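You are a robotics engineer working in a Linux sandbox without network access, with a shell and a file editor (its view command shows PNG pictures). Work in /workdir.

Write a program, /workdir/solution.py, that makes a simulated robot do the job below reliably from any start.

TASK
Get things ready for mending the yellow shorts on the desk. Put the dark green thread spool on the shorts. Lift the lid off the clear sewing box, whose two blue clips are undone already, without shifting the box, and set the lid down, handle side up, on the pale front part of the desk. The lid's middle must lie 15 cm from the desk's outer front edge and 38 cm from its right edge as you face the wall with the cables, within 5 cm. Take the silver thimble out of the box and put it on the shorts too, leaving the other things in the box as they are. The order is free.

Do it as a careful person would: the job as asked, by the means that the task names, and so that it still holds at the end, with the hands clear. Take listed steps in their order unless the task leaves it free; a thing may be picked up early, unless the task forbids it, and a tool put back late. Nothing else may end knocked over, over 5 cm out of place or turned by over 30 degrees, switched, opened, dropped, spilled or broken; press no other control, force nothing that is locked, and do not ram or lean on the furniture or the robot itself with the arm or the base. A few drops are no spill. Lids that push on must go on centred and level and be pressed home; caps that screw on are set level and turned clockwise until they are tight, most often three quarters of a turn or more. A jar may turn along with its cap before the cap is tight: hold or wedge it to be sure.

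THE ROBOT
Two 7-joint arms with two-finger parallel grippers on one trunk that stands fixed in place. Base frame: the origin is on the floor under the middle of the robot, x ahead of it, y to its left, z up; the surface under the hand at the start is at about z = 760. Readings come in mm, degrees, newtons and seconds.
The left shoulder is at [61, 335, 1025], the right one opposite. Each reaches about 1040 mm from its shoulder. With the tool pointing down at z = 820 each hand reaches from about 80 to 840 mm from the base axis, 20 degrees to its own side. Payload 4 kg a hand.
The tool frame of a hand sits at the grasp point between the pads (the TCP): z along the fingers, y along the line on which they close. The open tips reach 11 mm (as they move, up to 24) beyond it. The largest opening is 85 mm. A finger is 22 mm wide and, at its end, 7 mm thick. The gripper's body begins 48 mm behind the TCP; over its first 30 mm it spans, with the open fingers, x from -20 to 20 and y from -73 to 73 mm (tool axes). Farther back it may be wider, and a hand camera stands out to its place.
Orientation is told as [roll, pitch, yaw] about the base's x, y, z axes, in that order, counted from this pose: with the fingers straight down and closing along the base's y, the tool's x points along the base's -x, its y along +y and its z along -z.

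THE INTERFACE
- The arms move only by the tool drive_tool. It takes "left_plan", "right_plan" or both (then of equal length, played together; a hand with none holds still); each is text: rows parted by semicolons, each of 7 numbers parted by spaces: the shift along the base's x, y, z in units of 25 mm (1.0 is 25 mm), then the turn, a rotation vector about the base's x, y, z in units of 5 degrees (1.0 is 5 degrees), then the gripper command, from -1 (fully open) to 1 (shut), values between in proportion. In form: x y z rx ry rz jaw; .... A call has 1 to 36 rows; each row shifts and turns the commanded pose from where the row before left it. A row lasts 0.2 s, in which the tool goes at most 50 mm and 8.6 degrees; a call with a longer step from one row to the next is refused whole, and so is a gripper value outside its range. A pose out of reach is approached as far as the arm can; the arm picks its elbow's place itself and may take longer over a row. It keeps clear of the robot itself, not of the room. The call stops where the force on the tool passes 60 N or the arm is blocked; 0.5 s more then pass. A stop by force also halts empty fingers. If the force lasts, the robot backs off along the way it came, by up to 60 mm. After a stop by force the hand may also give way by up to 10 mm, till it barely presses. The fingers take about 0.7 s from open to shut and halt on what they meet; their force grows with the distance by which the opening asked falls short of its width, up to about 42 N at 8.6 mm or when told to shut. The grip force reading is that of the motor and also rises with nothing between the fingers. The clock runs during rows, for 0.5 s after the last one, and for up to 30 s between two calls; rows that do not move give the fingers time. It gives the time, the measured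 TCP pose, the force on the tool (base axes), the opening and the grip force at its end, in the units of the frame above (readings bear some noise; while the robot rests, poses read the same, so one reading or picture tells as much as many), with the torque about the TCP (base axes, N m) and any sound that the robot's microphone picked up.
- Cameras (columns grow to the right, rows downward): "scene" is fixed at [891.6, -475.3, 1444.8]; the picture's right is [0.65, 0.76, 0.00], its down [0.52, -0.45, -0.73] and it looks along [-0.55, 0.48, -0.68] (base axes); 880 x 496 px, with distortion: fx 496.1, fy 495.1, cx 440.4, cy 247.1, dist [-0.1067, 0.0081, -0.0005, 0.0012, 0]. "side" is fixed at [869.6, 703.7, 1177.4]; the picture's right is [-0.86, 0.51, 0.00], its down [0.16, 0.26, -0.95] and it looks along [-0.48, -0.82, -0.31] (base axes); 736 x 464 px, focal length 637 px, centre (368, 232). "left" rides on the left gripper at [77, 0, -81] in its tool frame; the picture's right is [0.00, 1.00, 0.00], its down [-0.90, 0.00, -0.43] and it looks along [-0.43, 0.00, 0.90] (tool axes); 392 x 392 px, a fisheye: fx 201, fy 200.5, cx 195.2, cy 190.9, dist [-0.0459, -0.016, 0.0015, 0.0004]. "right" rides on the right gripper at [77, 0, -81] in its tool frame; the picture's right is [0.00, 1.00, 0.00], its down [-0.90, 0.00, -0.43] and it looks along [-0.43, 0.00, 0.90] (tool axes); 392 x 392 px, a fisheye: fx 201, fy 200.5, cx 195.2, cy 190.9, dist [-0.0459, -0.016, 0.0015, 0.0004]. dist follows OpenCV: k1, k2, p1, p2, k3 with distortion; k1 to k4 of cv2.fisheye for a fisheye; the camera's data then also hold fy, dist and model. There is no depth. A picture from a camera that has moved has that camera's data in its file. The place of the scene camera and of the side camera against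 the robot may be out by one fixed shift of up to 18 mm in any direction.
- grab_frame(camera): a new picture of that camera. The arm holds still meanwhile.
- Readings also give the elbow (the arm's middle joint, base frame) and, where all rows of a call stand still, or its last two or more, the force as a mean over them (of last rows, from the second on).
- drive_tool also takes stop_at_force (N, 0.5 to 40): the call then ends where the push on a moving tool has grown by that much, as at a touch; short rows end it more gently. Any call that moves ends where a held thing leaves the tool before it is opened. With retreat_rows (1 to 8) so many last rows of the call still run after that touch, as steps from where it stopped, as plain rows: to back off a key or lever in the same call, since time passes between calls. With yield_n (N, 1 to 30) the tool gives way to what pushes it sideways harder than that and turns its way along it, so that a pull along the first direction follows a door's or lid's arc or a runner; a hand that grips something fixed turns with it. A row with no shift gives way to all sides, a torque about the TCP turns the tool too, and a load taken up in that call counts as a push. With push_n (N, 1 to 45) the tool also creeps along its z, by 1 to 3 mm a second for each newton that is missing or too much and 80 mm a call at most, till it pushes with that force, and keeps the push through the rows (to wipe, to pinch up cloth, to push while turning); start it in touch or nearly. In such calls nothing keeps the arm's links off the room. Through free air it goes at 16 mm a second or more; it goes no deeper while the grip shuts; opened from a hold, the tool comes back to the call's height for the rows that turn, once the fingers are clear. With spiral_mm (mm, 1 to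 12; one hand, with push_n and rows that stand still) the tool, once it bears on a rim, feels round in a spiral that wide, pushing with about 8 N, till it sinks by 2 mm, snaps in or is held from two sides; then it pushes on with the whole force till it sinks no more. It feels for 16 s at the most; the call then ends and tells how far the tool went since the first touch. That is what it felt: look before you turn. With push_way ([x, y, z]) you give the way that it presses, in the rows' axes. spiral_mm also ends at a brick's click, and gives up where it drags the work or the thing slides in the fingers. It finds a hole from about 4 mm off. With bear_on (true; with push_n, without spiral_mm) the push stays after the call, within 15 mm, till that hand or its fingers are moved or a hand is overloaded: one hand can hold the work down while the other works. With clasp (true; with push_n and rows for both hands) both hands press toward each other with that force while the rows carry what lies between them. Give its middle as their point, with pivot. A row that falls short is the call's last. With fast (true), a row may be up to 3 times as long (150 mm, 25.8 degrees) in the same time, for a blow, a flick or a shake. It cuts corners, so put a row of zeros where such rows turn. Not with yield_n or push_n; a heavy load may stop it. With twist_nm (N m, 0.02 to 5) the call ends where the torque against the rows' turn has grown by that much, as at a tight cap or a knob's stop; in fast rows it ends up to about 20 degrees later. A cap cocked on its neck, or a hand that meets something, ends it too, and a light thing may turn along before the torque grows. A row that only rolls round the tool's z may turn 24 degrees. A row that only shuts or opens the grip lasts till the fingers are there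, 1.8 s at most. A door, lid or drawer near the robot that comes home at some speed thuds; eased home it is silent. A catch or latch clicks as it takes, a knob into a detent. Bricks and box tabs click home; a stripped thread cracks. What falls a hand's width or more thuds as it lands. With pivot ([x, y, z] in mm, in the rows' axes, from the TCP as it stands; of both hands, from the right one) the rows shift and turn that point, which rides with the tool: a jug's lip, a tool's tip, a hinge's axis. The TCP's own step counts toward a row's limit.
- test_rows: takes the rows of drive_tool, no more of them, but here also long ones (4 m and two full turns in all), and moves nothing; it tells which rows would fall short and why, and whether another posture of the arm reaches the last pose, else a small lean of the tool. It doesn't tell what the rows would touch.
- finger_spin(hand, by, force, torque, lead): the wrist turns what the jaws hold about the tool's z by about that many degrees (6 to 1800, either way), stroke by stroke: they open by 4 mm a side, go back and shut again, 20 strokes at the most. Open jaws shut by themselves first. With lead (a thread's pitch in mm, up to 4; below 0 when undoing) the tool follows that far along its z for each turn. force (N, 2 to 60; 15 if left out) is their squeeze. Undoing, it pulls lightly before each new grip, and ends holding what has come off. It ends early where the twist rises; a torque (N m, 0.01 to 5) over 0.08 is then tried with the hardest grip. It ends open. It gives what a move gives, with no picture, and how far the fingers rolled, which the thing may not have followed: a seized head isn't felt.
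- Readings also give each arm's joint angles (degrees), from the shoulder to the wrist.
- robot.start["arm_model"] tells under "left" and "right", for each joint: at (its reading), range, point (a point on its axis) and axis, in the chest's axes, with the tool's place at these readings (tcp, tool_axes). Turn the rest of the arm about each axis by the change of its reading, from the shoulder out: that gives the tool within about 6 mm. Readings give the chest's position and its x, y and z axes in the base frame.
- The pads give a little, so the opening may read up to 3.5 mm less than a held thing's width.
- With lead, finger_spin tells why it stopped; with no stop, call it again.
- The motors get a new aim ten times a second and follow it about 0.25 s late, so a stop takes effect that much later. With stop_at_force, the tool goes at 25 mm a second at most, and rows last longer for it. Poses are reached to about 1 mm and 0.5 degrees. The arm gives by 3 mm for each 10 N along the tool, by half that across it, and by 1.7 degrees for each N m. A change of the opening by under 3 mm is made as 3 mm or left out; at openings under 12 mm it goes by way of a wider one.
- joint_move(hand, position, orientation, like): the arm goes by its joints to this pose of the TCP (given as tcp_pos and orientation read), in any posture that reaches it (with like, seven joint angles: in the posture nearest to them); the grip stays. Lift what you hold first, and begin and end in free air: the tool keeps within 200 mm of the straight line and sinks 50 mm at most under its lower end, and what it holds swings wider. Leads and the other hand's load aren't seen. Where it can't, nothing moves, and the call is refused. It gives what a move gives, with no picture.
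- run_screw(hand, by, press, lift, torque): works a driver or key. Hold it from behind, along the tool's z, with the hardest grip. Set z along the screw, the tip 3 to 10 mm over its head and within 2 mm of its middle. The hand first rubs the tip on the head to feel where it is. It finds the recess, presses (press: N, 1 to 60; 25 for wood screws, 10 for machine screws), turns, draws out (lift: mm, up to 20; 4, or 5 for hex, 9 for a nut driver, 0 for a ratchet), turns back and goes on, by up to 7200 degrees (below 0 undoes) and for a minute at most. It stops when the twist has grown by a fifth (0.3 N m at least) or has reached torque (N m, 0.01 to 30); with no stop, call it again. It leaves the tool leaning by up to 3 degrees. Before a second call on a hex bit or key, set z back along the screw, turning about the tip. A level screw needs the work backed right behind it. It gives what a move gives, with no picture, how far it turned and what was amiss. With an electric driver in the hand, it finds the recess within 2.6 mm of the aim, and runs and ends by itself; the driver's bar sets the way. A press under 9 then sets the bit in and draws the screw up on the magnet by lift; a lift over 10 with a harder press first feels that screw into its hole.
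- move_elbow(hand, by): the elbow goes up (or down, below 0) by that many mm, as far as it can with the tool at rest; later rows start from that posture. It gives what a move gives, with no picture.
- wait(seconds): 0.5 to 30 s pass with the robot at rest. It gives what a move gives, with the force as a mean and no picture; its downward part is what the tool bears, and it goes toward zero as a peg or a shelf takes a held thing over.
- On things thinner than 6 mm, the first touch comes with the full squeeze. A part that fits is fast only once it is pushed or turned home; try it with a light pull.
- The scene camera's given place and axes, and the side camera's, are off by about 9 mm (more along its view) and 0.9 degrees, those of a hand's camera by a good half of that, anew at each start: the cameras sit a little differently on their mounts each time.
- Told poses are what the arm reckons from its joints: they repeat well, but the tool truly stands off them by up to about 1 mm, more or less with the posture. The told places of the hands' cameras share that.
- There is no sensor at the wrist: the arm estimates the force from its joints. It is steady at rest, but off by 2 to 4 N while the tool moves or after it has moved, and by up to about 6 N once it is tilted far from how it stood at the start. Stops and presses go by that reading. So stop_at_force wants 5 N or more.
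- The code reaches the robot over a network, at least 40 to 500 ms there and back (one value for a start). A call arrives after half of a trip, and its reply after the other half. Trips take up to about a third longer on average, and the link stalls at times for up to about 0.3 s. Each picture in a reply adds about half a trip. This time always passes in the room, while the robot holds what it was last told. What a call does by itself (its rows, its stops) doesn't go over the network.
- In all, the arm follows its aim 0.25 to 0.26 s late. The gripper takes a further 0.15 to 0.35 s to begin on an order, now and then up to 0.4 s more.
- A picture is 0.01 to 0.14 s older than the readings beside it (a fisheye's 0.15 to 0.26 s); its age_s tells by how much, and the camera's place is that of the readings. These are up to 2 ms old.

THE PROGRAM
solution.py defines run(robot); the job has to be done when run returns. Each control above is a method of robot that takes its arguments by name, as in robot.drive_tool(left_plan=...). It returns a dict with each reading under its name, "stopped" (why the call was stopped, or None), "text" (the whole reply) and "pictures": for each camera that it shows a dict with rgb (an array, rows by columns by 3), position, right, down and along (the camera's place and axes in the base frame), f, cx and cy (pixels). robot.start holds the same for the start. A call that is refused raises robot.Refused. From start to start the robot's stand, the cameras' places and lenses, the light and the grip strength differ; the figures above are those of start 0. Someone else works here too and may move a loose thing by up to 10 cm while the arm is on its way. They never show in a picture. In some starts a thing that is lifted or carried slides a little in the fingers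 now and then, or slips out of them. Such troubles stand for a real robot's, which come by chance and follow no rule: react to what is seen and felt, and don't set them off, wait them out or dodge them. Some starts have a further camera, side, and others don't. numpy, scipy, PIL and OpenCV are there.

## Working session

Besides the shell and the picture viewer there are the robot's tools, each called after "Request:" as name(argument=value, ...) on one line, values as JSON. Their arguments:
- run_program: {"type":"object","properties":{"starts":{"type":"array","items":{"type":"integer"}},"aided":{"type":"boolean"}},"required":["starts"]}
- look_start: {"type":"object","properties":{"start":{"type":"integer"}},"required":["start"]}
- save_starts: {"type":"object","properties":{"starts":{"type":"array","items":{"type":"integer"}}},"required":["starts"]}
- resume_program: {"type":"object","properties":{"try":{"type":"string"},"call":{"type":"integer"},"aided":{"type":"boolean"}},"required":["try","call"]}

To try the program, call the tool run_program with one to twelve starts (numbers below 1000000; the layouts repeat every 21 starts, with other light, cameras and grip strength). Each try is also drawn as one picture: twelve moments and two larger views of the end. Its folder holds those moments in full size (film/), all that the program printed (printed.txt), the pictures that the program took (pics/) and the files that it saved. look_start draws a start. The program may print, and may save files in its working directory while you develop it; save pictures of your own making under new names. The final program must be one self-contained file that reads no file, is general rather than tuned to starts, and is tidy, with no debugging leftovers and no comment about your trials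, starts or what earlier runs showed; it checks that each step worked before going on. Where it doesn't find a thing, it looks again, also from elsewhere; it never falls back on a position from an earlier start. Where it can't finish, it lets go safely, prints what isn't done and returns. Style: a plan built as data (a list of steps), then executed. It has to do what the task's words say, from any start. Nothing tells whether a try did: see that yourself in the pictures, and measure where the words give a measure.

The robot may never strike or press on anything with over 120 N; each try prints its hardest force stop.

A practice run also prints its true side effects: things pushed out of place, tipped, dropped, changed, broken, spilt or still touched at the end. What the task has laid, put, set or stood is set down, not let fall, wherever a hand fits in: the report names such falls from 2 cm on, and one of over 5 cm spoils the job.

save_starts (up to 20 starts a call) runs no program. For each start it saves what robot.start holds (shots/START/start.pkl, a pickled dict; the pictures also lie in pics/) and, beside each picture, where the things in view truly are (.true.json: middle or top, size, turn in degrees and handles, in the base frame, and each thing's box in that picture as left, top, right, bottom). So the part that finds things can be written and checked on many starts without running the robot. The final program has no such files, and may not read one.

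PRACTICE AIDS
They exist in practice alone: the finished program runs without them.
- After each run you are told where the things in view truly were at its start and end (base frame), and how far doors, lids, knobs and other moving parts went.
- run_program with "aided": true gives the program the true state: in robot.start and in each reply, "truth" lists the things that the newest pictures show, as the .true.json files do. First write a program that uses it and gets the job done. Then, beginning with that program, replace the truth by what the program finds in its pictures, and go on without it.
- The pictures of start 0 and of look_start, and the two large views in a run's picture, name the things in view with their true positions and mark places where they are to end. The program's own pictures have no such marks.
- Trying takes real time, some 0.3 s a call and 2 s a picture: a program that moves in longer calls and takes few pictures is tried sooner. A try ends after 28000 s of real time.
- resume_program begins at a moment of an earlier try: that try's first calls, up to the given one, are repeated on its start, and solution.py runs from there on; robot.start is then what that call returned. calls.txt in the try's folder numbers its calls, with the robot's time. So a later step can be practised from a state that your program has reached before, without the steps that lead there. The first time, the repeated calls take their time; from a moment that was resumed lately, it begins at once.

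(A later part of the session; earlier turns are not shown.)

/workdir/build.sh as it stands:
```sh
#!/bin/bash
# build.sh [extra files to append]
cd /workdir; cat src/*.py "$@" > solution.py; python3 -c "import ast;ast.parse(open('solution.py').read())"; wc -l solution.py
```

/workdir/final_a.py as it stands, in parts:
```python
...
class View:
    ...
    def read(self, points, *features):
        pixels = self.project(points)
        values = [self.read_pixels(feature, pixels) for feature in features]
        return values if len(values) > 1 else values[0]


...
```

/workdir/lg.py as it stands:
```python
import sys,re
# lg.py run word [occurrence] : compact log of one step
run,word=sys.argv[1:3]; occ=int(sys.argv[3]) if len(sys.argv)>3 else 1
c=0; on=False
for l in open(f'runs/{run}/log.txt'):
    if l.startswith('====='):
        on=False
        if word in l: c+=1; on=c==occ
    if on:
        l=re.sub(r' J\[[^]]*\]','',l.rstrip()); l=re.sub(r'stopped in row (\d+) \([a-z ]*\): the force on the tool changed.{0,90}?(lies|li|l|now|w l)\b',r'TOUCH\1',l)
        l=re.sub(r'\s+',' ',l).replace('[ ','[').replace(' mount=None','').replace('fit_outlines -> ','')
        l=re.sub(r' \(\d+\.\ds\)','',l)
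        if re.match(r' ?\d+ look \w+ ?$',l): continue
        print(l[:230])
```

Request:
run_program(starts=[101,112], aided=true)

```text
start 101: the program ran to its end; ended at 402 s after 191 calls; force stops 0; side effects: none; picture: runs/017_start101/film.png
truly, at the start (base frame, mm): thread spool middle [753.0, -68.0, 772.0], turned -16.0 degrees; pair of shorts middle [617.0, 104.0, 766.0], its own corners [[539.0, 237.0, 761.0], [525.0, 241.0, 761.0], [555.0, -121.0, 762.0], [505.0, 2.0, 762.0]], 56% lying open; sewing box lid middle [370.0, 200.0, 847.0], turned 0.0 degrees; desk top top [648.0, 124.0, 760.0], turned -90.0 degrees; thimble middle [418.0, 130.0, 775.0], turned 0.0 degrees; sewing box handle middle [370.0, 228.0, 853.0], turned to -0.0 degrees (shut 0.0, open 180.0); sewing box front latch middle [370.0, 343.0, 823.0], turned to 100.0 degrees (shut 0.0, open 100.0); sewing box middle [370.0, 200.0, 802.0], turned 0.0 degrees; sewing box rear latch middle [370.0, 57.0, 823.0], turned to 100.0 degrees (shut 0.0, open 100.0); thread spool middle [400.0, 266.0, 773.0], turned 0.0 degrees; thread spool middle [428.0, 266.0, 773.0], turned 0.0 degrees; marking chalk middle [409.0, 194.0, 767.0], turned 20.0 degrees; thread spool middle [372.0, 266.0, 773.0], turned 0.0 degrees; needle case lid middle [345.0, 145.0, 778.0], turned 0.0 degrees; thread spool middle [344.0, 266.0, 773.0], turned 0.0 degrees; needle case middle [345.0, 145.0, 770.0], turned 0.0 degrees
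truly, at the end (base frame, mm): thread spool middle [607.0, 51.0, 776.0], turned 160.0 degrees; pair of shorts middle [617.0, 104.0, 765.0], its own corners [[539.0, 237.0, 761.0], [525.0, 241.0, 761.0], [555.0, -121.0, 762.0], [505.0, 2.0, 762.0]], 56% lying open; sewing box lid middle [345.0, -120.0, 770.0], turned 0.0 degrees; desk top top [648.0, 124.0, 760.0], turned -90.0 degrees; thimble middle [610.0, 152.0, 776.0], turned 23.0 degrees; sewing box front latch middle [370.0, 343.0, 823.0], turned to 100.0 degrees (shut 0.0, open 100.0); thread spool middle [428.0, 266.0, 773.0], turned 0.0 degrees; thread spool middle [400.0, 266.0, 773.0], turned 0.0 degrees; power bank middle [611.0, -365.0, 772.0], turned -101.0 degrees; thread spool middle [372.0, 266.0, 773.0], turned 0.0 degrees; thread spool middle [344.0, 266.0, 773.0], turned 0.0 degrees; wrist strap middle [526.0, -280.0, 762.0]; thread spool middle [316.0, 266.0, 773.0], turned 0.0 degrees; charging cable plug middle [575.0, -298.0, 763.0], turned -54.0 degrees; sewing box middle [370.0, 200.0, 802.0], turned 0.0 degrees; handwritten list middle [645.0, 627.0, 760.0], its own corners [[517.0, 641.0, 760.0], [588.0, 512.0, 760.0], [772.0, 612.0, 760.0], [701.0, 742.0, 760.0]], 100% lying open
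truly, parts that move: sewing box handle turns from 0 (shut) to 180 (open) degrees: -0 at the start, -0 to 10 on the way, -0 at the end; sewing box front latch turns from 0 (shut) to 100 (open) degrees: 100 at the start, 100 to 100 on the way, 100 at the end; sewing box rear latch turns from 0 (shut) to 100 (open) degrees: 100 at the start, 100 to 100 on the way, 100 at the end; adapter switch slides from 0 (shut) to 2 (open) mm: -0 at the start, -0 to -0 on the way, -0 at the end
While seeing to it that the lid lies at its place on the desk: the lid has slipped out of the fingers.
While seeing to it that the lid lies at its place on the desk: the fingers did not get hold of the lid.
While seeing to it that the lid lies at its place on the desk: the lid has slipped out of the fingers.
Done: the hands are clear.
Done: the hands' cameras are calibrated.
Done: the desk's edges are measured.
Done: the green spool lies on the shorts.
Done: the lid lies at its place on the desk.
Done: the thimble is on the shorts.

start 112: the program ran to its end; ended at 278 s after 132 calls; force stops 0; side effects: none; picture: runs/017_start112/film.png
truly, at the start (base frame, mm): thread spool middle [753.0, -118.0, 772.0], turned -16.0 degrees; pair of shorts middle [617.0, 54.0, 766.0], its own corners [[539.0, 187.0, 761.0], [525.0, 191.0, 761.0], [555.0, -171.0, 762.0], [505.0, -48.0, 762.0]], 56% lying open; sewing box lid middle [370.0, 150.0, 847.0], turned 0.0 degrees; desk top top [648.0, 74.0, 760.0], turned -90.0 degrees; thimble middle [418.0, 80.0, 775.0], turned 0.0 degrees; sewing box handle middle [370.0, 178.0, 853.0], turned to -0.0 degrees (shut 0.0, open 180.0); sewing box front latch middle [370.0, 293.0, 823.0], turned to 100.0 degrees (shut 0.0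, open 100.0); sewing box rear latch middle [370.0, 7.0, 823.0], turned to 100.0 degrees (shut 0.0, open 100.0); sewing thread middle [535.0, -168.0, 760.0]; sewing box middle [370.0, 150.0, 802.0], turned 0.0 degrees; thread spool middle [400.0, 216.0, 773.0], turned 0.0 degrees; thread spool middle [428.0, 216.0, 773.0], turned 0.0 degrees; thread spool middle [372.0, 216.0, 773.0], turned 0.0 degrees; thread spool middle [344.0, 216.0, 773.0], turned 0.0 degrees; thread spool middle [316.0, 216.0, 773.0], turned 0.0 degrees; wrist strap middle [526.0, -330.0, 762.0]
truly, at the end (base frame, mm): thread spool middle [596.0, 12.0, 775.0], turned -18.0 degrees; pair of shorts middle [617.0, 54.0, 765.0], its own corners [[539.0, 187.0, 761.0], [525.0, 191.0, 761.0], [555.0, -171.0, 762.0], [505.0, -48.0, 762.0]], 56% lying open; sewing box lid middle [337.0, -165.0, 770.0], turned -3.0 degrees; desk top top [648.0, 74.0, 760.0], turned -90.0 degrees; thimble middle [611.0, 94.0, 776.0], turned 13.0 degrees; sewing box front latch middle [370.0, 292.0, 823.0], turned to 100.0 degrees (shut 0.0, open 100.0); wrist strap middle [526.0, -330.0, 762.0]; power bank middle [611.0, -415.0, 772.0], turned -101.0 degrees; charging cable plug middle [575.0, -348.0, 763.0], turned -54.0 degrees; thread spool middle [426.0, 215.0, 774.0], turned -1.0 degrees; handwritten list middle [645.0, 577.0, 760.0], its own corners [[517.0, 591.0, 760.0], [588.0, 462.0, 760.0], [772.0, 562.0, 760.0], [701.0, 692.0, 760.0]], 100% lying open; thread spool middle [398.0, 215.0, 774.0], turned -1.0 degrees; thread spool middle [370.0, 215.0, 774.0], turned -1.0 degrees; thread spool middle [342.0, 216.0, 774.0], turned -1.0 degrees; thread spool middle [314.0, 216.0, 774.0], turned -1.0 degrees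; charging cable middle [715.0, -409.0, 773.0]
truly, parts that move: sewing box handle turns from 0 (shut) to 180 (open) degrees: -0 at the start, -0 to 0.8 on the way, -0 at the end; sewing box front latch turns from 0 (shut) to 100 (open) degrees: 100 at the start, 100 to 100 on the way, 100 at the end; sewing box rear latch turns from 0 (shut) to 100 (open) degrees: 100 at the start, 100 to 100 on the way, 100 at the end; adapter switch slides from 0 (shut) to 2 (open) mm: -0 at the start, -0 to -0 on the way, -0 at the end
Done: the hands are clear.
Done: the hands' cameras are calibrated.
Done: the desk's edges are measured.
Done: the green spool lies on the shorts.
Done: the lid lies at its place on the desk.
Done: the thimble is on the shorts.
```

```bash
cd /workdir; ./build.sh; for s in 101 112; do grep -A14 -m1 "TOUCH\|drive! .* 87[0-9]\." <(python3 lg.py 017_start$s lid 1) | cut -c1-260; echo; done
```

```text
1137 solution.py
 62 drive! l t131 [370.7 240.3 873. ] [180 0 0] w22.5 g0 F[-0.9 -1.4 1.7] TOUCH10 l handle [370, 228, 853] now0.0
 63 drive l t132 [370.7 240.3 874.1] [180 0 0] w22.5 g0 F[0. -0.6 0.3] handle [370, 228, 853] now-0.0
 64 drive l t133 [370.7 240.3 874.1] [180 0 0] w8.0 g38 F[0. -0.7 0.3] lid [370, 198, 847] y0 t0; handle [370, 226, 853] now0.0
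 65 drive l t135 [369.8 240.9 894.3] [180 0 0] w8.0 g38 F[-0.7 -0.4 -1.4] lid [369, 199, 867] y0 t0; handle [369, 227, 873] now0.0
 66 drive l t138 [370.7 240.4 932.9] [180 0 0] w8.0 g39 F[-0.9 -0.4 -2.1] lid [370, 198, 906] y0 t0; handle [370, 227, 912] now0.0
 67 drive l t142 [344.6 -77.2 932.9] [180 0 0] w8.0 g39 F[-0.1 0. -1.3] lid [344, -119, 906] y0 t1; handle [344, -91, 912] now0.5
 68 drive l t143 [344.3 -77.6 905.9] [180 0 0] w0.0 g28 F[-0.7 -0.2 -0.5] stopped in row 4 (left hand): the held thing left the tool; the commanded pose is now the measured one lid [343, -89, 770] y0 t0; handle [343, -60, 776] now
 69 drive l t145 [344.3 -77.5 906.2] [180 0 0] w22.0 g0 F[-1. -0.1 0.3]
>>> While seeing to it that the lid lies at its place on the desk: the lid has slipped out of the fingers.
 70 drive l t148 [344.1 -120.5 942.5] [122 0 0] w85.2 g0 F[0.1 0.1 -0.3]
 find_handle -> ([344.2, -89. , 776. , 0. , 0. , 0. ])
 72 drive l t153 [357.5 -77. 905.5] [39 0 0] w85.2 g0 F[-0.5 -0.4 0.1]
 74 drive l t157 [334.7 -75.5 905.8] [124 0 0] w85.2 g0 F[-0.2 -0.7 -1.2]
 76 drive l t161 [329.2 -96.6 904.4] [-152 0 0] w85.2 g0 F[-0.4 0.4 0.2]
 Fit([[342.4, -89.6, 773.9, -0.9, -0.5, 5.7]] matched=[[100, 100, 100]])

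 61 drive! l t129 [366.9 190.6 873. ] [180 0 0] w22.1 g0 F[-0.9 -0.8 0.8] TOUCH12 l
 62 drive l t130 [366.9 190.3 874. ] [-180 0 0] w22.1 g0 F[-0.3 -0.6 -0.5]
 63 drive l t131 [367.2 190.4 874. ] [-180 0 0] w7.9 g42 F[0.6 -0.8 -0.5] lid [369, 148, 847] y-2 t0; thimble [417, 79, 775] y0 t0; handle [370, 177, 853] now0.1; box [369, 150, 802] y0 t0
 64 drive l t133 [366.8 190.1 894. ] [-180 0 0] w7.9 g42 F[-0.9 -0.6 0. ] lid [368, 148, 867] y-3 t0; thimble [415, 79, 775] y-1 t0; handle [369, 176, 873] now0.0; box [368, 149, 802] y-1 t0
 65 drive l t135 [366.9 189.8 933. ] [-180 0 0] w7.9 g42 F[-1.1 -0.9 -1.5] lid [368, 148, 906] y-3 t0; handle [369, 176, 912] now0.0
 66 drive l t139 [336. -125.9 932.6] [-180 0 0] w7.9 g42 F[0.7 -0.2 -0.1] lid [337, -168, 906] y-3 t1; handle [338, -140, 912] now0.8
 67 drive l t142 [335.1 -124.9 843. ] [180 0 0] w7.9 g42 F[-0.5 -0.3 -0.5] lid [336, -167, 816] y-3 t0; handle [337, -139, 822] now0.6
 68 drive! l t146 [335.8 -124.6 797.1] [-180 0 0] w7.9 g42 F[-0.5 -0.1 1.8] lid [337, -167, 770] y-3 t0; handle [338, -139, 776] now-0.0
 69 drive l t147 [335.7 -124.8 796.2] [-180 0 0] w20.8 g0 F[-0.7 -0.4 0.7] lid [337, -165, 770] y-3 t0; handle [338, -137, 776] now-0.0
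 70 drive l t149 [335.5 -125.1 830.7] [-180 0 0] w20.8 g0 F[-0.1 -0.6 -1.2]
 71 drive l t151 [335.9 -124.9 904.9] [-180 0 0] w20.8 g0 F[0.1 -0.7 -0.7]
 72 drive l t154 [335.7 -167.9 943.4] [119 0 0] w84.8 g0 F[-0.1 -0.1 0.3]
 find_handle -> ([335.5, -164.1, 776. , -6. , 0. , 0. ])
 74 drive l t159 [349.4 -154.5 904.5] [34 0 0] w84.8 g0 F[-0.2 -0.8 0.8]
 76 drive l t162 [326.6 -148.6 905.3] [119 0 0] w84.8 g0 F[0.6 -0.7 0. ]
```

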